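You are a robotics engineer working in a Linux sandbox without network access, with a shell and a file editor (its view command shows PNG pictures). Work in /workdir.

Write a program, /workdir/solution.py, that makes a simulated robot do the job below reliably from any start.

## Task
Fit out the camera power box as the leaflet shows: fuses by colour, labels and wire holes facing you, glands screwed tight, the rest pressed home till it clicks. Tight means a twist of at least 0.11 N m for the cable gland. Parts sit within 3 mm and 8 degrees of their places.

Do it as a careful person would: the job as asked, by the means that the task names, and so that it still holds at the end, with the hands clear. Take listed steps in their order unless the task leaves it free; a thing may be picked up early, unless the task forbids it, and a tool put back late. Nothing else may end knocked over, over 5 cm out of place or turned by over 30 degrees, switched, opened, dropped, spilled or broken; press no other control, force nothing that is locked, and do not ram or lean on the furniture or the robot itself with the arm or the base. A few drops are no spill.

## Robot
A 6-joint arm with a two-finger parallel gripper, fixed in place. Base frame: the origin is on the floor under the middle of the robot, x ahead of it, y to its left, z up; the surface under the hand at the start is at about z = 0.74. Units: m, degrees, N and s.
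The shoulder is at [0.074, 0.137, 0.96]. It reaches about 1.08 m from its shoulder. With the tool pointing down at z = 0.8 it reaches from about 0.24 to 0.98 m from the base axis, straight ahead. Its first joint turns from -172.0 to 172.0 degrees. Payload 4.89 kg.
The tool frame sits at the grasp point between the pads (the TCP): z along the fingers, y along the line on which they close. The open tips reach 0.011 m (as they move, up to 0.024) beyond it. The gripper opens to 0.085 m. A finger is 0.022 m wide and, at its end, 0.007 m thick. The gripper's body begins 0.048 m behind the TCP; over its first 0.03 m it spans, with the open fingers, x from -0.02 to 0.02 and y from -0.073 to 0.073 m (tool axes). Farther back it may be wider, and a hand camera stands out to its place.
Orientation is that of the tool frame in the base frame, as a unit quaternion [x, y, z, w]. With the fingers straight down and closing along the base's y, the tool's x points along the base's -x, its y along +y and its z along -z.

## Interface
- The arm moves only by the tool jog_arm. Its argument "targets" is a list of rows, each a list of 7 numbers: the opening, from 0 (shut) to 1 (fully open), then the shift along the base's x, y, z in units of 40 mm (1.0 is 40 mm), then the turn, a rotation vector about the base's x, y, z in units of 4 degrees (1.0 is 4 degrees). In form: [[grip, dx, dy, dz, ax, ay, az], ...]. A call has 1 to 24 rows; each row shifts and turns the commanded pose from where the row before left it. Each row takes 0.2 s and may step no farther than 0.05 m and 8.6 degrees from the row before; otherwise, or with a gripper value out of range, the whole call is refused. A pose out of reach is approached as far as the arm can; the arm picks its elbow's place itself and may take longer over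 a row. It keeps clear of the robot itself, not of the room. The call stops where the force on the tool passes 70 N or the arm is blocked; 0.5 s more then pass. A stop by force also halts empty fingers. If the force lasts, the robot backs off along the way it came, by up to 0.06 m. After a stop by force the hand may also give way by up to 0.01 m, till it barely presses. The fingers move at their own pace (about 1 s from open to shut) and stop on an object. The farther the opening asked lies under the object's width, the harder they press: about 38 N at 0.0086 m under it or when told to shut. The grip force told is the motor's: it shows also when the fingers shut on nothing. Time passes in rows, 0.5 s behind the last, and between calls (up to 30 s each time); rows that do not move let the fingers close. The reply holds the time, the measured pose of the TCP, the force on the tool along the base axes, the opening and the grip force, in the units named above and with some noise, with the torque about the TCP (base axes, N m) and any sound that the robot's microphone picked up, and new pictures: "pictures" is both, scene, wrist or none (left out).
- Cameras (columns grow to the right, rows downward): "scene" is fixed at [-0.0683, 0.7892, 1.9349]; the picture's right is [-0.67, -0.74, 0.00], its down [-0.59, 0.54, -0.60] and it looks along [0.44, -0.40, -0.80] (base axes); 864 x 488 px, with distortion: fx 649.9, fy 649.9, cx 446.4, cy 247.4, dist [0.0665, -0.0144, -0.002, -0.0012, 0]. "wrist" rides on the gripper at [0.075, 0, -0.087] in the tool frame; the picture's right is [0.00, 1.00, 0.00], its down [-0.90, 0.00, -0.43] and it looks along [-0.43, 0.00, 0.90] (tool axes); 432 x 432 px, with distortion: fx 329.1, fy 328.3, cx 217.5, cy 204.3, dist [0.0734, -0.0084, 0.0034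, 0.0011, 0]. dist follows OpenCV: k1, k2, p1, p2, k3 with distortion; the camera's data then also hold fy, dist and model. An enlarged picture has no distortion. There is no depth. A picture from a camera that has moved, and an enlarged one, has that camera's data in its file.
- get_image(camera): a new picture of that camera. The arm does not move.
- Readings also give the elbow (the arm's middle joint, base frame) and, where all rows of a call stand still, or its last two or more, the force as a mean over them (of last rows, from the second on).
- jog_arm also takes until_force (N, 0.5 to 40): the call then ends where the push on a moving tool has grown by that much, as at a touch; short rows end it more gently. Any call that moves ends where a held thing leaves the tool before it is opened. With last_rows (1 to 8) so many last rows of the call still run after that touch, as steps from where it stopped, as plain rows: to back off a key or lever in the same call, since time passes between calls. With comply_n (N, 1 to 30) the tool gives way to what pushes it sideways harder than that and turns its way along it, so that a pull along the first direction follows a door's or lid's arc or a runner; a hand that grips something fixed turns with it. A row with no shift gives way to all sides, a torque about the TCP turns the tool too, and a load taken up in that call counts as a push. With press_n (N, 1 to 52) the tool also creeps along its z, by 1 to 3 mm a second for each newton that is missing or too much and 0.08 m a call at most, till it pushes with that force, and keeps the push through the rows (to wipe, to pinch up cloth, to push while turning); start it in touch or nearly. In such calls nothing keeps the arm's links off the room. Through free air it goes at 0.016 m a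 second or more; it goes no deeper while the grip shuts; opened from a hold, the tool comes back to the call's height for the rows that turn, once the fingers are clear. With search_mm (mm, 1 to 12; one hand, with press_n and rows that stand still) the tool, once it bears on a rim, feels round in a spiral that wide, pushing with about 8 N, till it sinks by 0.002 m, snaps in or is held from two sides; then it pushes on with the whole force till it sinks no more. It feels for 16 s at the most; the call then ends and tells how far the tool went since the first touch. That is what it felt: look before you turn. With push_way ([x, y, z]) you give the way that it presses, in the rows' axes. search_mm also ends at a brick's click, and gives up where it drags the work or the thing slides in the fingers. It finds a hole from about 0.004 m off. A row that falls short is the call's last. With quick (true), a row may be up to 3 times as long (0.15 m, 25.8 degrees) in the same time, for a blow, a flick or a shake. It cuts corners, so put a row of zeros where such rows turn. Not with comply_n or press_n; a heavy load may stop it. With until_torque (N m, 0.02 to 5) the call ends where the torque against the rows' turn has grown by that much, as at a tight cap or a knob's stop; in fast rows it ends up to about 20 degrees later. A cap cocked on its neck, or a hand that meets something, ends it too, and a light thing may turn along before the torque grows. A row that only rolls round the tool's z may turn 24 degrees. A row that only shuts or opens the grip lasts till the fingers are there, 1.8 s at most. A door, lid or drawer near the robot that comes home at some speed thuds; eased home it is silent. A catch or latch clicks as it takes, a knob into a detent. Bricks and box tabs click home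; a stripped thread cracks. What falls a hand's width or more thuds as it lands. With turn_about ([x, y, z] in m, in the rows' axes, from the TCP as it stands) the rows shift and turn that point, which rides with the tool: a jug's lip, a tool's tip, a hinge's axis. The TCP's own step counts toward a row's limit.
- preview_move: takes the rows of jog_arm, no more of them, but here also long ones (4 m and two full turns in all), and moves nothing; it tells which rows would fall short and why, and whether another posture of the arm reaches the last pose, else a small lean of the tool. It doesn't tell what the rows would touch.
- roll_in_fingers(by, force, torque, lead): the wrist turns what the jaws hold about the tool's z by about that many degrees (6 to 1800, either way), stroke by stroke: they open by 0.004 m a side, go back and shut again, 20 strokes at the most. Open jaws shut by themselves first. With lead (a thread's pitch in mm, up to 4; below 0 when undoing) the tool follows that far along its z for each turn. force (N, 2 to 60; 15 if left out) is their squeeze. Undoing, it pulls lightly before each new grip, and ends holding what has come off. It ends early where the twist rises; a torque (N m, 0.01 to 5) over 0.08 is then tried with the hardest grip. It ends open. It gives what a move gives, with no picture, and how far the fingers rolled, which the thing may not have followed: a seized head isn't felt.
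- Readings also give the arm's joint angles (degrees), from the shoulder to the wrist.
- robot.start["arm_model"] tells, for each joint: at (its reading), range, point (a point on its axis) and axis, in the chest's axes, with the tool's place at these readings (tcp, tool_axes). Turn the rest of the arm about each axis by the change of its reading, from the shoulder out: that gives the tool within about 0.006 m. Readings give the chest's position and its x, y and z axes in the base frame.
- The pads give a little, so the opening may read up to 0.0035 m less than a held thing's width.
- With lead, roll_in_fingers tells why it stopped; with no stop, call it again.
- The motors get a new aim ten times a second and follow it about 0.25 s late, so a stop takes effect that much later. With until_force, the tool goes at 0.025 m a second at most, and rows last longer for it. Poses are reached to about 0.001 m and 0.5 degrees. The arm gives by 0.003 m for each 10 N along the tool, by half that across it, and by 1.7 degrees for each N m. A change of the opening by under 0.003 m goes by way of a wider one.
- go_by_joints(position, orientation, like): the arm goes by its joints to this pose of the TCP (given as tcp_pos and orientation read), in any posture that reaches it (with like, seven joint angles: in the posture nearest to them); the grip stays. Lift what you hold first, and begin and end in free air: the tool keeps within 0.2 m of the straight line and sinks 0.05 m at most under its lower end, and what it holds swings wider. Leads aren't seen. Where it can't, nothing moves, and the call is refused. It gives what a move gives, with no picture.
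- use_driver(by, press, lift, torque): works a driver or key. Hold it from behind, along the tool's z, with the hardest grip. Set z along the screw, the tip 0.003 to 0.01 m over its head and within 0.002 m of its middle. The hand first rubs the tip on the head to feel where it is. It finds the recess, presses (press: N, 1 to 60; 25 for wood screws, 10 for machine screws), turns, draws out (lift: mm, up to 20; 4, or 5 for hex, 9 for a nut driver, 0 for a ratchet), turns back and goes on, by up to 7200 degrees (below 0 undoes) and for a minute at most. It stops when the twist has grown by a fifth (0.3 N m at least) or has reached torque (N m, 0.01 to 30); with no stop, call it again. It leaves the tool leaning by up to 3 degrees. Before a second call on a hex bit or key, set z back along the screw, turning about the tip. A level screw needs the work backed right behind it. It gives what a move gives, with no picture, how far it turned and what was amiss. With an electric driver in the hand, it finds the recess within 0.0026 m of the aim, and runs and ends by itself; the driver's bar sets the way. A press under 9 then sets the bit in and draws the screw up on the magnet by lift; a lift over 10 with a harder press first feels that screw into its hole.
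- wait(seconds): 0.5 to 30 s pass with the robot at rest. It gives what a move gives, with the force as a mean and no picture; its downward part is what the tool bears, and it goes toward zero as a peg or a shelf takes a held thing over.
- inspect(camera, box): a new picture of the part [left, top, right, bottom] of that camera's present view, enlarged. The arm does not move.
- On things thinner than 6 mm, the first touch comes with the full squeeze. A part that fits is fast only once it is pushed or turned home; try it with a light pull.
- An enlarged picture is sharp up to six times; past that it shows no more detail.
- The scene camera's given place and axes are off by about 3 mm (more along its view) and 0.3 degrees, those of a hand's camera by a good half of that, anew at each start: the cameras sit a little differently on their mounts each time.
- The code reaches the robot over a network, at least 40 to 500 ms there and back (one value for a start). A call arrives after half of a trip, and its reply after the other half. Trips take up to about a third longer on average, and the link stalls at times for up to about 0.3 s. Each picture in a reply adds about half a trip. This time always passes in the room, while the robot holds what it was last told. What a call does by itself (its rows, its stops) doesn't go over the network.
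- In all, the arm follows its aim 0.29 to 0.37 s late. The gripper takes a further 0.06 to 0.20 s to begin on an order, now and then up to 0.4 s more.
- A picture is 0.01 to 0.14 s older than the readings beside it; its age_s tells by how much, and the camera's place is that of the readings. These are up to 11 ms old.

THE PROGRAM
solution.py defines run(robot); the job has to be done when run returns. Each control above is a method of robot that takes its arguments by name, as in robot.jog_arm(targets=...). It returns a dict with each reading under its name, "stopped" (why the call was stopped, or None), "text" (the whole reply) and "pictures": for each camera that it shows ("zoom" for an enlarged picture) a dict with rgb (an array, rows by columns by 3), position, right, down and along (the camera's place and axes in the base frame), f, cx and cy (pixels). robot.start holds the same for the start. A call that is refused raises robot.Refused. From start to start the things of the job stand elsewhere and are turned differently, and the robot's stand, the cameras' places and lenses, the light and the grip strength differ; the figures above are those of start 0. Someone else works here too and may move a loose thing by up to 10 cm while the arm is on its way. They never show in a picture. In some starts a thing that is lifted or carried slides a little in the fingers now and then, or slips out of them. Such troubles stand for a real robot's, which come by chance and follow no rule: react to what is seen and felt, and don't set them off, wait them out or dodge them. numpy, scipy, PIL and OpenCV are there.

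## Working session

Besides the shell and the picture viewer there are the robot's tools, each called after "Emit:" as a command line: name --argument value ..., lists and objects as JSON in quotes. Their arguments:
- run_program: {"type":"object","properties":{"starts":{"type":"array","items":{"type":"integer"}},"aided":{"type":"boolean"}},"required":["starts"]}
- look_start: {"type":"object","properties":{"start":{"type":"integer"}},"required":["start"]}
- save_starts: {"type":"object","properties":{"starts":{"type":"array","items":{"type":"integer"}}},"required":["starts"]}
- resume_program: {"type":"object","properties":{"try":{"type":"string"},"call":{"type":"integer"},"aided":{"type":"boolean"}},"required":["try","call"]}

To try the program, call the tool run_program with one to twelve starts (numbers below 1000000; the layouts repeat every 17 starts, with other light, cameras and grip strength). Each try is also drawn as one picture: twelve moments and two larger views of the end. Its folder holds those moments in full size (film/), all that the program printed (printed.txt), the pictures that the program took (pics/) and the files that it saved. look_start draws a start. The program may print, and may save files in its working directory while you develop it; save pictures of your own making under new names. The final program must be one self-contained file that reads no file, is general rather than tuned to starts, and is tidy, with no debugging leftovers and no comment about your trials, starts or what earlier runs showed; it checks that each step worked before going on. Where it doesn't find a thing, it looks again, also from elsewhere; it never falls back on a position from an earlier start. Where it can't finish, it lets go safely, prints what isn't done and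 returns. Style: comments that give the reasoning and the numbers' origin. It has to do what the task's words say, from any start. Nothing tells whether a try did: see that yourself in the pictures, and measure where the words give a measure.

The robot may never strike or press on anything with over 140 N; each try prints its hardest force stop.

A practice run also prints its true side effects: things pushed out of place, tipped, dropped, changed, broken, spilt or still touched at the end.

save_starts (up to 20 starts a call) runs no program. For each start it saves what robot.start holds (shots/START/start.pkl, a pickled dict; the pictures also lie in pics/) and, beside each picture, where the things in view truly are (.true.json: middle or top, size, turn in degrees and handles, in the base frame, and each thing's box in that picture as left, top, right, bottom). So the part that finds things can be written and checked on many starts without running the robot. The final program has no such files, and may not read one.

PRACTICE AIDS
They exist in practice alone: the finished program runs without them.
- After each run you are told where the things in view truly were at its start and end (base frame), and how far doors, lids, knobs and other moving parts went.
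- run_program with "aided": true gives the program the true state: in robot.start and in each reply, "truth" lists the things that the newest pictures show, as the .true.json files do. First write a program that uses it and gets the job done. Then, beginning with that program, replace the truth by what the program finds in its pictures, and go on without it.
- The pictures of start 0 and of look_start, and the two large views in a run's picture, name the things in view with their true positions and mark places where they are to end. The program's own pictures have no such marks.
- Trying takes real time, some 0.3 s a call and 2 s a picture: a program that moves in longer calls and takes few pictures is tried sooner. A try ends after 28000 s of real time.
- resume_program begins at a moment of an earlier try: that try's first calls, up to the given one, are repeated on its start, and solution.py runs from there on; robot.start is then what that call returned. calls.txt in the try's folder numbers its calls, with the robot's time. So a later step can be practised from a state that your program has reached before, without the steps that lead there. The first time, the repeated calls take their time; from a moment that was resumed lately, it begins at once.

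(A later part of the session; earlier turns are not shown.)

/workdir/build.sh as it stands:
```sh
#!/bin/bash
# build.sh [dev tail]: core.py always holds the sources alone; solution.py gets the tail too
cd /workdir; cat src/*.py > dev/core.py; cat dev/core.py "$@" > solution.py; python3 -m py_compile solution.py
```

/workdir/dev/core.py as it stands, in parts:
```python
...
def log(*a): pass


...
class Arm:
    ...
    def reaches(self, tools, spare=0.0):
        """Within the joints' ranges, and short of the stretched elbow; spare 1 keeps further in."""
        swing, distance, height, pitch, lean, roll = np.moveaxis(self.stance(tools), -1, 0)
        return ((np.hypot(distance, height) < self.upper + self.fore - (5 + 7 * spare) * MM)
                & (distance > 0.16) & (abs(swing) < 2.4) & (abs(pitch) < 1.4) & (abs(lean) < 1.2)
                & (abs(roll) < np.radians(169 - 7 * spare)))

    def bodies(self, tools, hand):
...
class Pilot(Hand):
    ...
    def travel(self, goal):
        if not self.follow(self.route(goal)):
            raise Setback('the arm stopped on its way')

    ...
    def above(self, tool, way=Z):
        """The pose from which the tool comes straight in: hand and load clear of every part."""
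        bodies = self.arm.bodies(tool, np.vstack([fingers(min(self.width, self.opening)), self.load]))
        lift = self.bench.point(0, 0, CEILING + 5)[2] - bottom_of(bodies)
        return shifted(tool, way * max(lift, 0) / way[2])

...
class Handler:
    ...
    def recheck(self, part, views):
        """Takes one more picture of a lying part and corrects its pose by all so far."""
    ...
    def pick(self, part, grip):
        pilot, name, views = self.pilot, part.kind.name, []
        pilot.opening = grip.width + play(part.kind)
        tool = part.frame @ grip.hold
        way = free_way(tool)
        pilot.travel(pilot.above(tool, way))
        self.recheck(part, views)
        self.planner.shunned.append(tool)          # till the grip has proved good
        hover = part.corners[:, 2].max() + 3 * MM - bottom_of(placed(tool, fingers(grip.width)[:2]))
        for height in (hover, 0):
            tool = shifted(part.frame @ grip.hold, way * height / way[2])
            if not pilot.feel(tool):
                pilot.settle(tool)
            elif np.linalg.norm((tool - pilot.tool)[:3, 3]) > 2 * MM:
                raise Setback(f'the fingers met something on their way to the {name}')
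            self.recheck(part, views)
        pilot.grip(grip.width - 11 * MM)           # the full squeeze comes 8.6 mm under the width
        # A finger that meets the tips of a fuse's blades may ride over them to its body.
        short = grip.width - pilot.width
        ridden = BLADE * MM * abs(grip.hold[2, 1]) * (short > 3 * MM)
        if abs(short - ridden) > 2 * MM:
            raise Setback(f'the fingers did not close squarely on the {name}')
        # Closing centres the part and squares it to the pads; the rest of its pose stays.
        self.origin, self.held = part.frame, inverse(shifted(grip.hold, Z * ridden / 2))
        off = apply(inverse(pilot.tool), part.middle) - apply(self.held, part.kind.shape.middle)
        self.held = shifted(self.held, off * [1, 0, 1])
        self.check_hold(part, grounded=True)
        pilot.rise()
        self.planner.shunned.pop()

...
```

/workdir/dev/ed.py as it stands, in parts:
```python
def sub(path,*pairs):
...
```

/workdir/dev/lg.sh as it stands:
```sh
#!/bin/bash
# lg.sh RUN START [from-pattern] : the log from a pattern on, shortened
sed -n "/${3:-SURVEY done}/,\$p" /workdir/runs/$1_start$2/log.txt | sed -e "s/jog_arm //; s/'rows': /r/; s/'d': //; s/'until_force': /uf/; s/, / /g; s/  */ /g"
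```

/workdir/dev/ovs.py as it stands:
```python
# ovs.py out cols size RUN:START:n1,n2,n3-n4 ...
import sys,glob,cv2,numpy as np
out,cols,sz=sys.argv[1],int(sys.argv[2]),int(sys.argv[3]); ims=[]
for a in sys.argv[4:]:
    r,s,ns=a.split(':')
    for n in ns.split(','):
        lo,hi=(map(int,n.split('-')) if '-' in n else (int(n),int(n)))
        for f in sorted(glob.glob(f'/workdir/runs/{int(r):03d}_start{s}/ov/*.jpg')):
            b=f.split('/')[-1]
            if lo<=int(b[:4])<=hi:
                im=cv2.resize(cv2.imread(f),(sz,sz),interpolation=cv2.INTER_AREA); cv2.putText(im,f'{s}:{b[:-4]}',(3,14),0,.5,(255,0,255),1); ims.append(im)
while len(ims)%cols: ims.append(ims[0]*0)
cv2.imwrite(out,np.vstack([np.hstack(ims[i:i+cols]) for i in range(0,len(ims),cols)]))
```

```bash
cd /workdir/dev && cat ed.py && python3 - <<'E'
from ed import sub
sub('40_','''        """Within the joints' ranges, and short of the stretched elbow; spare 1 keeps further in."""
''','''        """Within the joints' ranges, and short of the stretched elbow; spare 1 keeps further in.

        By preview_move, the hand meets the arm when the wrist is drawn in to 0.2 m,
        and the camera meets the wrist at a lean of -1 radian.
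        """
''','''                & (distance > 0.16) & (abs(swing) < 2.4) & (abs(pitch) < 1.4) & (abs(lean) < 1.2)
                & (abs(roll) < np.radians(169 - 7 * spare)))''','''                & (distance > 0.23) & (abs(swing) < 2.4) & (abs(pitch) < 1.4)
                & (lean > -0.92) & (lean < 1.2) & (abs(roll) < np.radians(169 - 7 * spare)))''')
sub('70_','''        pilot.travel(pilot.above(tool, way))
        self.recheck(part, views)
        self.planner.shunned.append(tool)          # till the grip has proved good
''','''        self.planner.shunned.append(tool)          # till the grip has proved good
        pilot.travel(pilot.above(tool, way))
        self.recheck(part, views)
''')
E
cd ..; ./build.sh dev/devlog.py; ctx(){ dev/lg.sh 009 $1 | grep -B$3 -A$4 "SETBACK.* #$2" | cut -c1-200; echo; }; ctx 7 380 14 7; ctx 7 404 12 16;  ctx 14 252 12 8
```

```text
def sub(path,*pairs):
    path='/workdir/src/'+[f for f in __import__('os').listdir('/workdir/src') if path in f][0]
    s=open(path).read()
    for a,b in zip(pairs[::2],pairs[1::2]):
        if isinstance(a,tuple):
            i=s.index(a[0]); j=s.index(a[1],i) if a[1] else len(s); s=s[:i]+b+s[j:]
        else:
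            assert s.count(a)==1,(path,a,s.count(a)); s=s.replace(a,b)
    open(path,'w').write(s)
 #367 t=688.2 {r3 [-3.6 -1.2 -1.0]} p=[529.4 456.4 781.1] F=[-0.12 -0.01 -0.01] w=23.7 g=0.0 
 #368 t=689.5 {r3 [0.4 -0.1 -0.6]} p=[530.9 456.4 780.2] F=[0.1 -0.04 -0.04] w=23.7 g=0.1 
 #369 t=690.8 {r3 [-0.7 -0.1 0.1]} p=[530.9 456.4 780.2] F=[-0.19 0.15 -0.11] w=23.7 g=0.2 
 #370 t=692.1 {r3 [-0.7 -0.1 0.1]} p=[529.5 456.6 779.9] F=[-0.36 -0.01 0.06] w=23.7 g=0.1 
 #371 t=693.4 {r3 [0.3 -0.3 0.3]} p=[529.6 456.6 779.9] F=[-0.16 -0.05 0.03] w=23.7 g=0.1 
recheck purple fuse #372 d [-0.01 -0.15 0.01] r [-0.06 -0.01 0.17] [0.86 0.92]
 #373 t=695.0 {uf5.0 r4 [0.5 -0.3 -7.2]} p=[529.4 456.7 773.2] F=[0.01 -0.09 -0.23] w=23.7 g=0.0 
 #374 t=696.3 {r3 [0.5 -0.6 -0.1]} p=[530.0 454.9 772.6] F=[-0.16 -0.36 -0.14] w=23.7 g=0.2 
 #375 t=697.6 {r3 [0.0 0.8 0.3]} p=[529.0 455.6 772.5] F=[-0.18 0.04 0.02] w=23.7 g=0.1 
 #376 t=698.9 {r3 [0.7 0.3 0.4]} p=[530.6 455.3 773.4] F=[0.12 -0.26 0.17] w=23.7 g=0.1 
 #377 t=700.2 {r3 [-0.4 0.5 -0.2]} p=[530.6 455.3 773.4] F=[0.06 -0.08 0.16] w=23.7 g=0.0 
 #378 t=701.5 {r3 [-0.4 0.5 -0.2]} p=[530.7 456.4 774.4] F=[0.41 0.01 -0.19] w=23.7 g=0.0 
recheck purple fuse #379 d [0.01 0.06 0.02] r [-0.45 0.05 -0.28] [0.85 0.9 ]
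 #380 t=703.5 {r1 [0.0 0.0 0.0]} p=[531.0 456.2 776.7] F=[-0.44 -0.62 4.0] w=9.6 g=5.3 
SETBACK the fingers did not close squarely on the purple fuse #380
 #381 t=705.0 {r9 [0.1 -0.2 75.5]} p=[531.0 456.2 782.0] F=[-0.7 -0.3 1.2] w=7.4 g=0.1 stopped in row 5: the held thing left the tool; the commanded pose is now the measured one ['stopped in row 5: th
 #382 t=707.6 {r10 [61.6 -132.0 175.1]} p=[595.5 323.8 958.7] F=[0.47 -0.39 -0.18] w=85.5 g=0.1 
box 0.3 [-0.14 -0.23 -0. ] -0.0
 #384 t=709.7 {r5 [-74.2 21.0 -73.4]} p=[517.7 345.3 884.2] F=[-0.37 0.24 -0.43] w=85.5 g=0.1 
 #386 t=712.1 {r8 [3.6 221.5 0.4]} p=[522.3 567.4 883.2] F=[-0.13 0.9 0.06] w=85.5 g=0.1 
measure purple fuse 2 0.88 0.12 [-127.13 179.73 2.84] 90
MOVE purple fuse False 32.2 0.0 0.0 [ 7.5 22.47 9.4 ] #387

 #393 t=723.1 {r3 [-0.3 -0.2 -0.3]} p=[535.1 463.6 780.7] F=[0.01 -0.13 0.21] w=24.1 g=0.2 
 #394 t=724.4 {r3 [-0.3 -0.2 -0.3]} p=[535.1 463.5 780.7] F=[-0.03 -0.12 0.1] w=24.1 g=0.0 
 #395 t=725.7 {r3 [-0.3 -0.1 -0.3]} p=[534.2 463.1 780.5] F=[-0.17 -0.39 -0.09] w=24.1 g=0.2 
recheck purple fuse #396 d [-0. -0.1 -0.04] r [-0.73 -0.15 0.03] [0.89 0.98]
 #397 t=727.3 {uf5.0 r4 [0.7 -0.0 -7.5]} p=[534.3 463.0 772.6] F=[0.14 0.01 -0.21] w=24.1 g=0.0 
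 #398 t=728.6 {r3 [0.4 -0.0 0.5]} p=[535.2 463.5 772.5] F=[-0.14 0.15 0.21] w=24.1 g=0.1 
 #399 t=729.9 {r3 [-0.3 -0.4 0.4]} p=[534.9 462.1 772.6] F=[0.24 -0.16 -0.27] w=24.1 g=0.0 
 #400 t=731.2 {r3 [-0.1 0.6 0.4]} p=[534.9 462.1 772.5] F=[0.03 -0.04 -0.14] w=24.1 g=0.1 
 #401 t=732.4 {r3 [-0.1 0.6 0.4]} p=[534.4 462.9 772.5] F=[-0.26 -0.04 -0.35] w=24.1 g=0.2 
 #402 t=733.7 {r3 [0.3 0.0 0.4]} p=[534.9 463.3 774.3] F=[-0.05 0.15 -0.01] w=24.1 g=0.0 
recheck purple fuse #403 d [ 0.02 -0.04 -0.06] r [-0.55 -0.28 -0.07] [0.86 0.97]
 #404 t=735.2 {r1 [0.0 0.0 0.0]} p=[535.1 463.4 777.1] F=[-0.7 -0.84 3.62] w=9.4 g=3.1 
SETBACK the fingers did not close squarely on the purple fuse #404
 #405 t=736.6 {r9 [0.6 -1.1 75.2]} p=[534.7 464.0 782.9] F=[0.0 -1.0 0.5] w=7.9 g=0.1 stopped in row 5: the held thing left the tool; the commanded pose is now the measured one ['stopped in row 5: the
 #406 t=739.2 {r10 [57.9 -139.8 174.2]} p=[593.2 324.4 956.3] F=[0.35 0.26 -0.31] w=84.8 g=0.0 
box 0.3 [ 0.16 -0.21 -0. ] 0.01
 #408 t=741.2 {r5 [-74.7 24.2 -70.9]} p=[518.2 346.3 886.3] F=[-0.25 0.08 -0.37] w=84.8 g=0.0 
 #410 t=743.6 {r8 [1.7 224.4 -1.3]} p=[520.8 574.1 884.4] F=[-0.3 0.86 0.23] w=84.8 g=0.0 
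measure purple fuse 2 0.88 0.11 [-129.22 183.57 2.8 ] 90
MOVE purple fuse False 30.6 0.0 0.0 [ 0. 22.47 9.4 ] #411
 #412 t=746.3 {r6 [5.7 -110.2 -32.4]} p=[526.3 464.1 852.6] F=[-0.21 -0.2 -0.1] w=24.0 g=0.1 
recheck purple fuse #413 d [-0.19 0.13 0.01] r [-0.17 -0.05 0.05] [0.9 0.98]
 #414 t=750.5 {uf5.0 r17 [0.0 -0.2 -72.1]} p=[526.6 462.2 780.7] F=[0.19 0.46 -0.25] w=24.0 g=0.1 
 #415 t=751.9 {r3 [-0.2 1.5 -0.4]} p=[526.6 463.6 781.0] F=[-0.34 0.03 0.52] w=24.0 g=0.2 
 #416 t=753.2 {r3 [-0.1 0.2 -0.5]} p=[526.3 464.4 779.9] F=[0.09 0.06 -0.18] w=24.0 g=0.0 
 #417 t=754.5 {r3 [0.1 -0.4 0.3]} p=[525.9 463.2 779.9] F=[0.16 0.1 -0.07] w=24.0 g=0.1 
 #418 t=755.8 {r3 [0.4 0.4 0.3]} p=[526.3 464.4 780.9] F=[-0.11 -0.02 0.32] w=24.0 g=0.0 
 #419 t=757.1 {r3 [0.1 -0.4 -0.4]} p=[525.6 463.8 779.9] F=[-0.04 0.09 -0.2] w=24.0 g=0.0 
recheck purple fuse #420 d [-0.06 0.03 0.26] r [ 0. 0.17 -0.14] [0.87 0.93]

 #241 t=566.5 {uf5.0 r17 [-0.4 0.3 -72.8]} p=[477.4 411.4 778.3] F=[0.32 0.01 0.0] w=23.6 g=0.0 
 #242 t=568.1 {r3 [-0.5 -0.4 1.5]} p=[477.4 411.5 779.6] F=[-0.09 -0.12 -0.04] w=23.6 g=0.1 
 #243 t=569.7 {r3 [-0.4 -0.4 0.2]} p=[476.5 410.8 779.5] F=[0.22 -0.09 0.21] w=23.6 g=0.1 
 #244 t=571.2 {r3 [0.3 0.1 0.3]} p=[476.2 410.9 780.6] F=[-0.28 -0.17 0.12] w=23.6 g=0.0 
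 #245 t=572.8 {r3 [0.5 0.1 -0.5]} p=[477.4 411.3 779.6] F=[0.01 0.29 -0.02] w=23.6 g=0.0 
 #246 t=574.4 {r3 [-0.4 -0.2 0.2]} p=[476.6 410.1 779.6] F=[0.02 0.03 0.15] w=23.6 g=0.2 
recheck red fuse #247 d [-0.02 0.1 -0. ] r [-0.28 0.13 0.22] [0.87 0.99]
 #248 t=576.7 {uf5.0 r4 [0.3 1.0 -6.8]} p=[477.0 411.2 773.4] F=[0.03 -0.05 0.03] w=23.6 g=0.0 
 #249 t=578.3 {r3 [-0.1 -0.2 -0.5]} p=[477.1 411.2 772.3] F=[0.3 0.22 -0.15] w=23.6 g=0.1 
 #250 t=579.9 {r3 [-0.1 -0.2 0.4]} p=[477.1 411.2 772.4] F=[-0.16 -0.29 -0.06] w=23.6 g=0.0 
recheck red fuse #251 d [-0.03 0.08 0.14] r [-0.28 -0.04 -0.05] [0.76 0.99]
 #252 t=583.0 {r1 [0.0 0.0 0.0]} p=[477.5 409.9 776.7] F=[-0.98 -2.61 6.0] w=9.0 g=12.2 
SETBACK the fingers did not close squarely on the red fuse #252
 #253 t=584.7 {r9 [-0.2 -1.1 75.2]} p=[476.7 411.0 780.8] F=[-1.4 0.1 -0.1] w=8.3 g=0.1 stopped in row 5: the held thing left the tool; the commanded pose is now the measured one ['stopped in row 5: t
 #254 t=588.1 {r12 [68.8 -80.1 175.9]} p=[548.3 330.5 959.2] F=[0.79 -0.05 -0.59] w=85.5 g=0.0 
box 0.3 [ 0.32 0.06 -0. ] -0.01
 #256 t=590.6 {r5 [-76.9 -31.3 -74.3]} p=[469.0 299.0 883.9] F=[-0.19 0.29 -0.53] w=85.5 g=0.1 
 #258 t=593.7 {r8 [2.3 221.8 0.3]} p=[471.8 521.5 884.6] F=[-0.02 1.05 0.02] w=85.5 g=0.0 
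measure red fuse 2 0.88 0.1 [-125.1 140.18 2.92] 89
MOVE red fuse False 30.8 0.0 0.0 [ 3. 22.47 9.4 ] #259
 #260 t=597.3 {r5 [10.0 -104.2 -33.6]} p=[481.6 417.4 848.7] F=[0.19 -0.62 0.11] w=24.2 g=0.0 
```

```bash
cd /workdir; cat > dev/ctx.sh <<'E'
#!/bin/bash
# ctx.sh RUN START N before after : the log round a setback, without the settling moves
/workdir/dev/lg.sh $1 $2 | grep -v "{r3 " | grep -B$4 -A$5 "SETBACK.* #$3\$" | cut -c1-${6:-170}; echo
E
chmod +x dev/ctx.sh; dev/ctx.sh 009 10 202 42 32
```

```text
 #157 t=215.7 {r8 [-110.2 -11.3 -228.0]} p=[504.2 34.8 899.5] F=[0.39 -0.42 -0.5] w=85.2 g=0.1 
 #159 t=218.2 {r8 [-1.0 -221.8 0.6]} p=[503.3 -185.0 899.0] F=[-0.26 -0.68 -0.01] w=85.2 g=0.0 
measure gland 2 0.85 0.17 [ -42.02 -256.16 13.18] 98
MOVE gland True 3.9 0.0 0.0 [ 0. 0. 37.31] #160
 #161 t=220.6 {r5 [93.7 22.2 -47.8]} p=[597.1 -163.4 852.9] F=[0.97 -0.22 -0.23] w=27.1 g=0.0 
recheck gland #162 d [-0.09 0.03 0.01] r [ 0.03 -0.19 -0.07] [0.86 0.98]
 #163 t=223.9 {uf5.0 r12 [0.1 0.3 -46.6]} p=[596.6 -163.3 806.0] F=[0.23 0.17 -0.1] w=27.1 g=0.0 
recheck gland #165 d [-0.02 -0.04 0.06] r [ 0.02 -0.06 -0.01] [0.84 0.83]
 #166 t=227.6 {uf5.0 r7 [-0.5 0.1 -20.5]} p=[596.7 -162.8 785.0] F=[0.0 -0.15 0.08] w=27.1 g=0.1 
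recheck gland #172 d [-0.03 0.04 0.07] r [0. 0.03 0.03] [0.78 0.84]
 #173 t=235.8 {r1 [0.0 0.0 0.0]} p=[597.2 -163.1 786.4] F=[-0.07 -0.08 0.11] w=21.9 g=36.6 
hold gland #174 d [-0.09 -0.06 -0.02] r [0.13 0.41 0.55] [0.77]
 #175 t=238.6 {r9 [0.0 0.4 80.1]} p=[597.0 -162.7 865.6] F=[-0.4 -0.14 -0.01] w=21.9 g=36.3 
 #176 t=241.9 {r13 [-106.3 235.9 0.6]} p=[490.5 73.5 866.6] F=[-0.53 0.15 0.11] w=21.5 g=36.0 
hold gland #177 d [0. 0. 0.] r [0. 0. 0.] [0.61]
 #178 t=245.8 {uf5.0 r11 [0.0 -0.3 -43.8]} p=[490.7 73.6 822.3] F=[-0.08 -0.1 -0.03] w=21.5 g=35.7 
hold gland #179 d [0. 0. 0.] r [0. 0. 0.] [0.64]
 #180 t=248.5 {uf5.0 r5 [-0.2 -0.4 -10.7]} p=[490.1 73.2 811.7] F=[0.36 -0.32 -0.24] w=21.5 g=35.8 
hold gland #181 d [0. 0. 0.] r [0. 0. 0.] [0.63]
AT [-0.47 -0.13 9.45]
 #183 t=252.6 {uf3 r15 [0.5 0.1 -12.8]} p=[490.4 73.9 805.6] F=[-0.4 -0.1 0.2] w=21.5 g=36.1 stopped in row 7: the force on the tool changed by as much as was asked; the 
AT [-0.39 0.36 4.45] 
AT [-0.39 0.36 4.45] 
PRESSED 2 [-0.27 0.67 4.45] 
 #184 t=253.9 {r1 [0.0 0.0 0.0]} p=[491.0 72.9 805.6] F=[-0.4 0.31 -0.02] w=26.5 g=0.1 
 #185 t=255.1 {r1 [0.0 0.0 0.0]} p=[491.0 72.9 805.6] F=[-0.04 -0.19 0.15] w=32.5 g=0.0 
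 #187 roll_in_fingers t=322.9 {'by': 1440 'lead': 1.5 'torque': 0.17} p=[490.3 73.6 803.3] F=[-0.03 0.16 0.14] w=32.5 g=0.1 ['fingers rolled: 1060.0' 'strokes: 7']
 #188 roll_in_fingers t=344.9 {'by': 1440 'lead': 1.5 'torque': 0.17} p=[490.7 73.5 803.7] F=[0.11 0.18 -0.05] w=32.5 g=0.0 the twist at the wrist rose to the torque aske
 #189 t=347.0 {r7 [-0.0 -0.4 47.7]} p=[490.6 73.6 851.5] F=[-0.27 -0.1 0.19] w=32.5 g=0.1 
 #191 t=349.1 {r6 [-16.0 107.6 112.9]} p=[472.9 181.2 963.2] F=[-0.41 0.61 0.61] w=85.4 g=0.0 
box 0.3 [-0.44 -0.6 -0. ] -0.04
seated gland #193 d [ 0.06 0.14 -0.3 ] r [ 0.51 -1.34 89.1 ] [0.71 0.95]
SEATED gland -105.8 [0.58 0.47 0.3 ] [-0.86 -0.47 1.13] 0.71 0.95 0.0
PROUD gland 0.3 True 
MOVE gland False 18.2 44.0 60.0 [ 18.73 -10.81 25.25] #193
 #194 t=352.7 {r12 [69.6 -288.3 -103.9]} p=[544.8 -107.3 860.5] F=[-0.05 -0.22 -0.02] w=27.4 g=0.0 
recheck gland #195 d [-0.13 0.11 0.26] r [-0.27 -0.01 -0.52] [0.73 0.82]
 #196 t=356.4 {uf5.0 r14 [-20.1 9.6 -51.3]} p=[523.7 -97.8 808.5] F=[0.09 0.23 0.28] w=27.4 g=0.1 
recheck gland #198 d [-0. -0.08 0.22] r [ 0.04 -0.25 -0.15] [0.76 0.8 ]
 #199 t=360.4 {uf5.0 r9 [-10.9 5.6 -30.4]} p=[513.0 -91.7 779.2] F=[0.16 -0.11 0.06] w=27.4 g=0.1 
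recheck gland #201 d [0.15 0.86 0.42] r [ 4.27 0.77 -2.84] [0.71 0.8 ]
 #202 t=363.4 {r1 [0.0 0.0 0.0]} p=[513.8 -91.8 779.5] F=[-0.68 0.61 1.98] w=24.9 g=39.3 
SETBACK the fingers did not close squarely on the gland #202
 #203 t=365.2 {r1 [0.0 0.0 0.0]} p=[513.7 -92.0 778.7] F=[-0.38 -0.04 0.94] w=29.6 g=0.0 
 #204 t=367.7 {r9 [28.8 -14.3 80.8]} p=[543.7 -105.9 860.2] F=[0.02 0.06 0.18] w=30.5 g=0.0 
 #205 t=370.9 {r12 [-69.5 303.2 98.9]} p=[473.8 197.8 958.4] F=[-0.59 0.29 0.57] w=85.1 g=0.0 
box 0.3 [-0.16 0.17 0. ] -0.0
 #207 t=373.2 {r7 [28.0 -161.9 -61.8]} p=[501.2 36.1 895.6] F=[0.27 -1.11 0.06] w=85.1 g=0.0 
 #209 t=375.8 {r8 [1.6 -222.6 1.6]} p=[502.7 -186.6 898.6] F=[0.14 -0.54 -0.25] w=85.1 g=0.1 
measure gland 2 0.86 0.2 [ -41.82 -255.19 12.81] 97
MOVE gland False 16.8 58.0 40.0 [15.18 -8.76 30.44] #210
 #211 t=381.1 {r20 [23.6 82.9 -43.9]} p=[526.5 -104.0 854.7] F=[0.16 -0.26 -0.23] w=27.3 g=0.0 
recheck gland #212 d [-0.21 -0.01 -0.2 ] r [ 0.27 0.51 -0.2 ] [0.77 0.98]
 #213 t=384.7 {uf5.0 r13 [-11.9 6.4 -51.0]} p=[514.3 -97.6 804.1] F=[0.31 -0.32 -0.16] w=27.3 g=0.2 
recheck gland #214 d [-0.12 -0.06 0.1 ] r [ 0.13 0.24 -0.04] [0.71 0.99]
 #215 t=387.4 {uf5.0 r8 [-6.4 3.6 -29.0]} p=[508.2 -94.2 775.3] F=[-0.08 -0.06 0.13] w=27.3 g=0.0 
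recheck gland #216 d [-0.15 -0.02 0.13] r [ 0.04 -0.03 0.02] [0.64 0.97]
 #217 t=388.9 {r1 [0.0 0.0 0.0]} p=[508.2 -94.2 775.4] F=[-0.08 0.22 0.15] w=24.5 g=39.4 
SETBACK the fingers did not close squarely on the gland #217
 #218 t=390.1 {r1 [0.0 0.0 0.0]} p=[508.2 -94.3 775.4] F=[-0.33 0.04 0.12] w=29.9 g=0.1 
 #219 t=392.6 {r9 [18.9 -9.9 79.3]} p=[527.3 -104.0 853.9] F=[0.04 0.1 0.26] w=29.9 g=0.0 
 #220 t=397.2 {r19 [-53.1 301.3 105.2]} p=[473.3 197.7 959.1] F=[0.06 0.37 0.19] w=85.0 g=0.0 
box 0.3 [-0.03 0.05 0. ] -0.02
 #222 t=399.5 {r7 [29.1 -162.6 -63.2]} p=[503.5 35.5 896.5] F=[-0.04 -0.83 -0.02] w=85.0 g=0.0 
 #224 t=402.0 {r8 [-1.7 -222.6 0.5]} p=[501.8 -187.4 898.1] F=[-0.32 -0.41 -0.13] w=85.0 g=0.1 
measure gland 2 0.85 0.19 [ -41.6 -255.64 12.44] 97
MOVE gland False 17.3 49.0 50.0 [ 17.6 -10.16 33.83] #225
 #226 t=405.7 {r12 [23.1 79.9 -41.2]} p=[524.2 -107.8 856.5] F=[0.55 0.45 0.18] w=26.7 g=0.0 
recheck gland #227 d [-0.19 0.19 0.16] r [-0.57 -0.2 -0.44] [0.76 0.82]
 #228 t=409.2 {uf5.0 r13 [-10.7 6.8 -50.6]} p=[513.6 -100.7 804.7] F=[0.19 0.04 -0.08] w=26.7 g=0.0 
recheck gland #230 d [-0.01 -0.03 0.08] r [-0.08 -0.5 0.01] [0.81 0.76]
 #231 t=413.1 {uf5.0 r8 [-6.6 3.6 -28.3]} p=[506.8 -97.5 778.0] F=[-0.06 -0.02 -0.1] w=26.7 g=0.1 
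recheck gland #233 d [ 0.06 0. -0.28] r [-0.32 0.27 -0.14] [0.78 0.74]
 #234 t=415.9 {r1 [0.0 0.0 0.0]} p=[507.0 -97.7 777.1] F=[-0.06 -0.15 0.14] w=22.2 g=38.7 
hold gland #235 d [-0.55 0.01 0.52] r [ 0.73 0.17 -0.73] [0.82]
```

```bash
cd /workdir; dev/ctx.sh 009 15 848 4 0;  dev/lg.sh 009 15 "SETBACK.*#848" | grep -v "^ #" | cut -c1-150; python3 dev/ovs.py v/a.png 4 300 009:15:848,859,871,882 009:10:201,216 009:12:924
```

```text
 #845 t=1544.1 {r7 [-84.3 -129.0 -121.4]} p=[533.2 208.5 853.3] F=[-0.12 -0.79 -0.47] w=20.2 g=0.1 
recheck grey cap #846 d [-0.62 -0.05 -0.12] r [-0.02 0.15 0.71] [0.89 0.82]
 #847 t=1548.2 {uf5.0 r15 [-1.1 -1.2 -62.9]} p=[531.8 206.9 790.0] F=[-0.03 0.1 0.09] w=20.2 g=0.0 
recheck grey cap #848 d [-0.01 0.09 0.1 ] r [0.07 0.03 0.98] [0.67 0.13]
SETBACK the grey cap is not where it was #848

SETBACK the grey cap is not where it was #848
box 0.3 [-0.05 -0.05 -0. ] -0.01
measure grey cap 2 0.85 0.21 [-121.34 -120.22 7.3 ] 0
MOVE grey cap True 4.7 0.0 0.0 [-2. 3.46 27.65] #855
recheck grey cap #857 d [ 0.09 0.29 -0.07] r [-0.14 0.06 0.6 ] [0.88 0.73]
recheck grey cap #859 d [-0.01 0.06 -0.01] r [-0.12 0.13 0.44] [0.75 0.03]
SETBACK the grey cap is not where it was #859
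box 0.3 [-0.09 -0.14 -0. ] -0.01
measure grey cap 2 0.87 0.17 [-121.3 -120.01 7.71] 0
MOVE grey cap True 4.9 0.0 0.0 [-4. 0. 27.65] #866
recheck grey cap #868 d [-0.26 0.46 -0.02] r [ 0.01 -0.18 -0.42] [0.87 0.72]
recheck grey cap #871 d [-0.01 -0.05 0.07] r [ 0. -0.11 -0.38] [0.8 0.08]
SETBACK the grey cap is not where it was #871
box 0.3 [ 0. -0.1 -0. ] -0.03
measure grey cap 2 0.84 0.18 [-121.52 -120.31 7.46] 0
MOVE grey cap True 6.0 0.0 0.0 [ 3.46 2. 27.65] #878
recheck grey cap #880 d [-0.26 0.19 -0.07] r [0.04 0.03 0.47] [0.9 0.9]
recheck grey cap #885 d [0.01 0.08 0.14] r [ 0.03 0.07 -0.45] [0.71 0.48]
recheck grey cap #888 d [ 0.02 0.09 -0.17] r [ 0.08 0.07 -0.14] [0.81 0.44]
hold grey cap #890 d [-0.37 0.07 -0.02] r [ 1.04 -0.5 -0.08] [0.88]
hold grey cap #893 d [0. 0. 0.] r [0. 0. 0.] [0.86]
hold grey cap #895 d [0. 0. 0.] r [0. 0. 0.] [0.86]
hold grey cap #897 d [0. 0. 0.] r [0. 0. 0.] [0.88]
AT [-0.39 -0.04 11.22]
AT [0.13 0.25 0.61] 
AT [0.13 0.25 0.61] 
PRESSED 2 [ 0.31 0.06 -0.58] snap
box 0.3 [ 0.02 0.03 -0. ] -0.01
seated grey cap #906 d [0.21 0.1 0.28] r [ 0.94 0.37 179.77] [0.81 0.33]
SEATED grey cap 0 [-0.28 0.11 -0.28] [0.37 0.34 0. ] 0.81 0.33 0.0
PROUD grey cap -0.3 True snap
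END cpu 48
```

View /workdir/v/a.png

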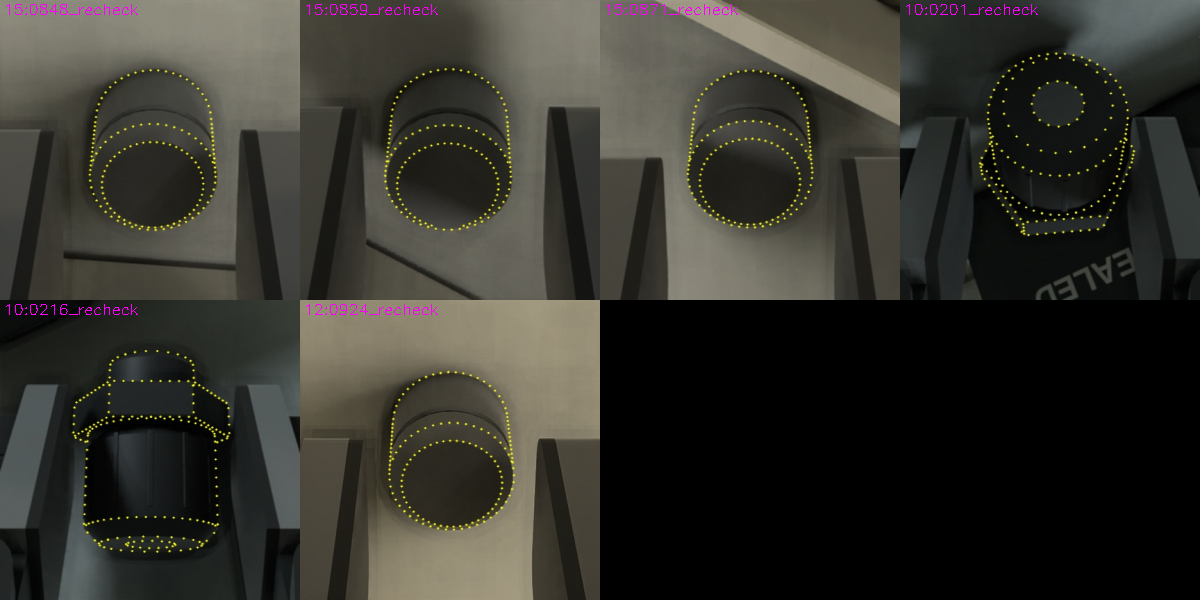

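```bash
cd /workdir; sed -n 1,135p src/30_view.py; grep -n -A22 "def gland_shape" src/20_shapes.py
```

```text
# ---------------------------------------------------------------- pictures

def ramp(value, low, high):
    return np.clip((value - low) / (high - low), 0, 1)


def blurred(image, sigma):
    return cv2.GaussianBlur(image, (0, 0), sigma)


def contrast(change, level):
    """The size of a change of light as the eye would judge it; shadows count little."""
    mix = np.float32([[2.4, 2.4, 2.4], [10, -10, 0], [6, 6, -12]])
    return np.linalg.norm(change / (level + 0.004) ** 0.77 @ mix.T, axis=-1)


# Hue, its spread and the least saturation of each paint, once the mat is made white.
HUES = {'purple': (270, 18, 0.14), 'pink': (334, 14, 0.14), 'red': (2, 10, 0.25),
        'orange': (25, 11, 0.3), 'yellow': (52, 13, 0.4), 'green': (128, 16, 0.25)}


def likeness(paint, hue, saturation, value, red_clipped):
    def hue_near(middle, spread):
        off = (hue - middle + 180) % 360 - 180
        if paint in ('pink', 'orange', 'yellow'):   # a clipped red channel pushes the hue from red
            off = np.where(red_clipped & (off * (180 - middle) > 0), off / 6, off)
        return ramp(abs(off), spread + 2, spread - 2)

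    if paint in HUES:
        middle, spread, least = HUES[paint]
        return (hue_near(middle, spread) * ramp(saturation, least - 0.04, least + 0.04)
                * ramp(saturation * value, 0.06, 0.1))
    if paint == 'blue':     # a relay has hue 220 and saturation 0.62, the table 211.5 and 0.4
        return (ramp((hue - 211.5) / 9 + (saturation - 0.4) / 0.22, 0.75, 1.15)
                * hue_near(228, 16) * ramp(saturation, 0.16, 0.24))
    if paint == 'black':    # shadows are as dark, but yellowish on the mat and blue on the table
        shadow = hue_near(50, 50) * ramp(saturation, 0.04, 0.08) * ramp(value, 0.2, 0.28)
        return ramp(value, 0.56, 0.46) * ramp(saturation - 0.02 / (value + 0.01), 0.2, 0.12) * (1 - shadow)
    # The grey cap and the clear cover are bluer than the mat and paler than the table.
    least = 0.04 if paint == 'grey' else 0.026
    return (hue_near(215, 35) * ramp(saturation, least - 0.008, least + 0.008)
            * ramp(saturation, 0.3, 0.24) * ramp(value, 0.25, 0.35) * ~red_clipped)


class View:
    """A picture with its camera's pose, and the cuboids that may hide things in it."""

    def __init__(self, picture, correction=np.eye(4), white=160):
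        u, _, v = np.linalg.svd(np.c_[picture['right'], picture['down'], picture['along']])
        self.given = pose(picture['position'], u @ v)
        self.frame = self.given @ correction
        self.rgb = np.asarray(picture['rgb'], np.float32)
        self.focal = np.array([picture['f'], picture.get('fy', picture['f'])])
        self.centre = np.array([picture['cx'], picture['cy']])
        self.bulge = picture.get('dist', [0])[0]
        self.size = np.array(self.rgb.shape[1::-1])
        self.blockers = cuboids()
        self.white, self.cache = np.float32(white), {}

    @property
    def eye(self):
        return self.frame[:3, 3]

    def project(self, points):
        local = (points - self.eye) @ self.frame[:3, :3]
        flat = local[..., :2] / np.maximum(local[..., 2:], 1e-3)
        if self.bulge:
            flat = flat * (1 + self.bulge * dot(flat, flat))[..., None]
        return flat * self.focal + self.centre

    def rays(self, pixels):
        flat = (np.asarray(pixels, float) - self.centre) / self.focal
        flat = flat / (1 + self.bulge * dot(flat, flat))[..., None]
        return unit(flat @ self.frame[:3, :2].T + self.frame[:3, 2])

    def hit(self, pixels, height):
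        rays = self.rays(pixels)
        return self.eye + rays * (height - self.eye[2]) / np.minimum(rays[..., 2:], -1e-3)

    def pixel_size(self, point):
        return max((point - self.eye) @ self.frame[:3, 2], 0.02) / self.focal[0]

    def frames(self, points, border=2):
        pixels = self.project(points)
        return ((pixels > border) & (pixels < self.size - 1 - border)).all(-1)

    def shows(self, points):
        return self.frames(points) & ~behind(points, self.eye, self.blockers)

    def sample(self, image, points):
        """The image's values at a table of points."""
        return cv2.remap(image, self.project(points).astype(np.float32), None,
                         cv2.INTER_LINEAR, borderMode=cv2.BORDER_REPLICATE)

    def paint(self, name):
        """How much each pixel looks like the paint, from 0 to 1."""
        if 'hsv' not in self.cache:
            smooth = blurred(self.rgb, 1.2)
            hue, saturation, value = cv2.split(cv2.cvtColor(smooth / self.white, cv2.COLOR_RGB2HSV))
            saturation[smooth.min(2) > 240] = 0       # burnt out: its tint is the balance's own
            self.cache['hsv'] = hue, saturation, value, smooth[..., 0] > 247
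        if name not in self.cache:
            self.cache[name] = np.float32(likeness(name, *self.cache['hsv']))
        return self.cache[name]

    def light(self, sigma):
        """The picture in linear light, in which a blurred edge stays in its place."""
        if sigma not in self.cache:
            self.cache[sigma] = blurred(((self.rgb + 14) / 269) ** 2.4, sigma)   # sRGB's curve
        return self.cache[sigma]

    def edge_offsets(self, points, sideways, reach):
        """How far sideways of each point the best edge lies, and how sharp a step it is."""
        pixel = self.pixel_size(points.mean(0))
        stride = int(np.ceil(reach / pixel / 16))
        steps = around(max(reach, 3 * pixel) + 2 * stride * pixel, stride * pixel)
        profile = self.sample(self.light(0.5 + 0.6 * stride),
                              points[:, None] + steps[:, None] * sideways[:, None])
        change = profile[:, 2:] - profile[:, :-2]
        slope = contrast(change, profile.mean(1, keepdims=True))
        before, here, after = slope[:, :-2], slope[:, 1:-1], slope[:, 2:]
        steps = steps[2:-2]
        peaks = contrast(change[:, 1:-1], profile[:, 2:-2]) * ((here >= before) & (here >= after))
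        best = (np.sqrt(peaks) * np.exp(-0.7 * (steps / steps[-1]) ** 2)).argmax(1)
        a, b, c, peak = (v[np.arange(len(points)), best] for v in (before, here, after, peaks))
        between = np.clip(0.5 * (c - a) / np.maximum(2 * b - a - c, 1e-6), -0.5, 0.5)
        return steps[best] + between * stride * pixel, peak


def level_grid(frame, xs, ys, z):
    """A table of points (mm) in a level plane of the frame: rows along x, columns along y."""
    return apply(frame, grid(xs, ys, [z]) * MM).reshape(len(xs), len(ys), 3)


# ----------------------------------------------- the box and the calibration
163:def gland_shape():
164-    shape = Shape(1.5).lathe([(11, 13), (11, 28.5), (8.5, 31)], 'black')
165-    shape.lathe([(13.5, 7), (13.5, 13)], 'black', sides=6)
166-    shape.lathe([(7.5, 0), (7.5, 7)], 'black')
167-    return shape.patch(circle(0, 0, 31, 4.1, 16), Z, 'other')
168-
169-
170-def battery_shape():
171-    shape = Shape(3.0).block(span(0, 0, 97, 43, 0, 52), 'black')
172-    for x, paint in ((POST, 'red'), (-POST, 'other')):
173-        shape.patch(level_patch(x, 0, 24, 26, 52), Z, paint)
174-        shape.lathe([(2.5, 52), (2.5, 59.5)], 'any', (x, 0), 8)
175-    return shape
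176-
177-
178-def cap_shape(colour):
179-    shape = Shape(1.0).lathe([(7.5, 0), (7.5, 13.4), (6, 15)], colour)
180-    return shape.patch(circle(0, 0, 0, 3, 12), -Z, 'any')               # the bore
181-
182-
183-def cover_shape():
184-    shape = Shape(3.0).block(span(0, 0, 30, 133, 0, 28), 'any')   # only its top shows a tint
185-    return shape.patch(level_patch(0, 0, 30, 133, 28), Z, 'clear')
```

```bash
cd /workdir; sed -n 125,162p src/20_shapes.py; cat > /tmp/a.py <<'E'
import glob,re,collections,numpy as np
R=collections.defaultdict(list)
for f in sorted(glob.glob('runs/00[89]_start*/log.txt')):
    k=0
    for l in open(f):
        if l.startswith('MOVE'): k=0
        m=re.match(r'recheck (.*?) #(\d+) .*\[\s*([\d.]+)\s+([\d.]+)\s*\]$',l.strip())
        if m:
            e,p=float(m[3]),float(m[4]); R[m[1].split()[-1] if 'cap' not in m[1] else m[1],k].append((e,p))
            if e<0.6 or p<0.3: print(f[5:-8],m[1],m[2],k,e,p)
            k+=1
for k,v in sorted(R.items()):
    v=np.array(v); v=v[v[:,0]>0.4]; print(k,len(v),np.percentile(v[:,0],[0,5,50]).round(2),np.percentile(v[:,1],[0,5,50]).round(2))
E
python3 /tmp/a.py
```

```text
def level_patch(x, y, length, width, z):
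    x0, x1, y0, y1 = span(x, y, length, width, z, z)[:4]
    return [(x0, y0, z), (x1, y0, z), (x1, y1, z), (x0, y1, z)]


def front_patch(x, y, width, z0, z1):
    return [(x, y - width / 2, z0), (x, y + width / 2, z0),
            (x, y + width / 2, z1), (x, y - width / 2, z1)]


# The parts' sizes are triangulated from close pictures. Each part's frame is the
# one that it has in the box: origin under its middle, z up, its front facing -x.

BLADE = 6.5       # the length of a fuse's blades


def fuse_shape(colour):
    shape = Shape(1.0).block(span(0, 0, 19.1, 5.0, BLADE, 18.8), colour, 0.5)
    for x in (-4.65, 4.65):
        shape.block(span(x, 0, 5.2, 0.7, 0, BLADE), 'other')
    return shape


def terminal_shape():
    shape = Shape(1.0).block(span(0, 0, 14, 15.2, 6.8, 22.6), 'green', 0.5)
    shape.block(span(0, 0, 6.7, 14, 0, 6.8), 'green', 0.5)
    for y in (-5.1, 0, 5.1):
        shape.patch(front_patch(-7, y, 3.4, 10.8, 16), -X, 'other')     # wire holes
        shape.patch(circle(1.5, y, 22.6, 1.7, 8), Z, 'other')           # screws
    return shape


def module_shape(colour, width, height):
    shape = Shape(1.5).block(span(0, 0, 20, width, 6.8, height), colour, 1.0)
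    shape.block(span(0, 0, 10.5, 19.5, 0, 6.8), 'black')
    return shape.patch(front_patch(-10, 0, width - 5.5, height - 15.3, height - 3), -X, 'other')


008_start1 pink fuse 393 0 0.4 0.65
008_start2 terminal block 682 0 0.58 0.98
008_start2 red cap 1005 1 0.23 0.0
008_start3 gland 138 2 0.37 0.16
008_start3 gland 195 2 0.35 0.87
008_start3 gland 212 2 0.35 0.94
008_start3 purple fuse 307 0 0.38 0.0
009_start11 gland 121 1 0.13 0.17
009_start12 grey cap 924 1 0.83 0.0
009_start15 gland 130 0 0.19 0.19
009_start15 grey cap 848 1 0.67 0.13
009_start15 grey cap 859 1 0.75 0.03
009_start15 grey cap 871 1 0.8 0.08
009_start5 grey cap 862 2 0.85 0.28
('battery', 0) 42 [0.85 0.86 0.92] [0.61 0.7  0.96]
('battery', 1) 42 [0.85 0.86 0.91] [0.58 0.79 0.96]
('battery', 2) 42 [0.74 0.77 0.85] [0.7  0.73 0.95]
('block', 0) 80 [0.58 0.87 0.9 ] [0.64 0.67 0.97]
('block', 1) 80 [0.67 0.73 0.84] [0.5  0.59 0.96]
('block', 2) 80 [0.68 0.74 0.83] [0.52 0.66 0.94]
('cover', 0) 13 [0.81 0.84 0.91] [0.8  0.87 0.98]
('cover', 1) 13 [0.82 0.87 0.92] [0.83 0.85 0.93]
('cover', 2) 13 [0.87 0.88 0.92] [0.82 0.86 0.95]
('fuse', 0) 147 [0.68 0.72 0.85] [0.36 0.82 0.98]
('fuse', 1) 147 [0.63 0.69 0.84] [0.32 0.54 0.93]
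('fuse', 2) 147 [0.63 0.69 0.81] [0.31 0.6  0.92]
('gland', 0) 45 [0.7  0.73 0.84] [0.82 0.93 0.98]
('gland', 1) 44 [0.68 0.72 0.81] [0.76 0.79 0.9 ]
('gland', 2) 41 [0.64 0.7  0.78] [0.74 0.82 0.86]
('grey cap', 0) 15 [0.87 0.87 0.9 ] [0.47 0.55 0.84]
('grey cap', 1) 15 [0.67 0.7  0.82] [0.   0.02 0.52]
('grey cap', 2) 11 [0.78 0.78 0.85] [0.28 0.3  0.52]
('guard', 0) 16 [0.66 0.81 0.94] [0.95 0.95 0.99]
('guard', 1) 16 [0.68 0.72 0.93] [0.94 0.94 0.99]
('guard', 2) 16 [0.64 0.69 0.89] [0.93 0.94 0.99]
('red cap', 0) 16 [0.73 0.8  0.92] [0.9  0.92 0.98]
('red cap', 1) 15 [0.71 0.8  0.91] [0.91 0.92 0.98]
('red cap', 2) 15 [0.67 0.78 0.88] [0.87 0.9  0.97]
('relay', 0) 38 [0.68 0.77 0.94] [0.87 0.92 0.99]
('relay', 1) 38 [0.72 0.72 0.92] [0.85 0.92 0.99]
('relay', 2) 38 [0.74 0.77 0.9 ] [0.86 0.9  0.98]
```

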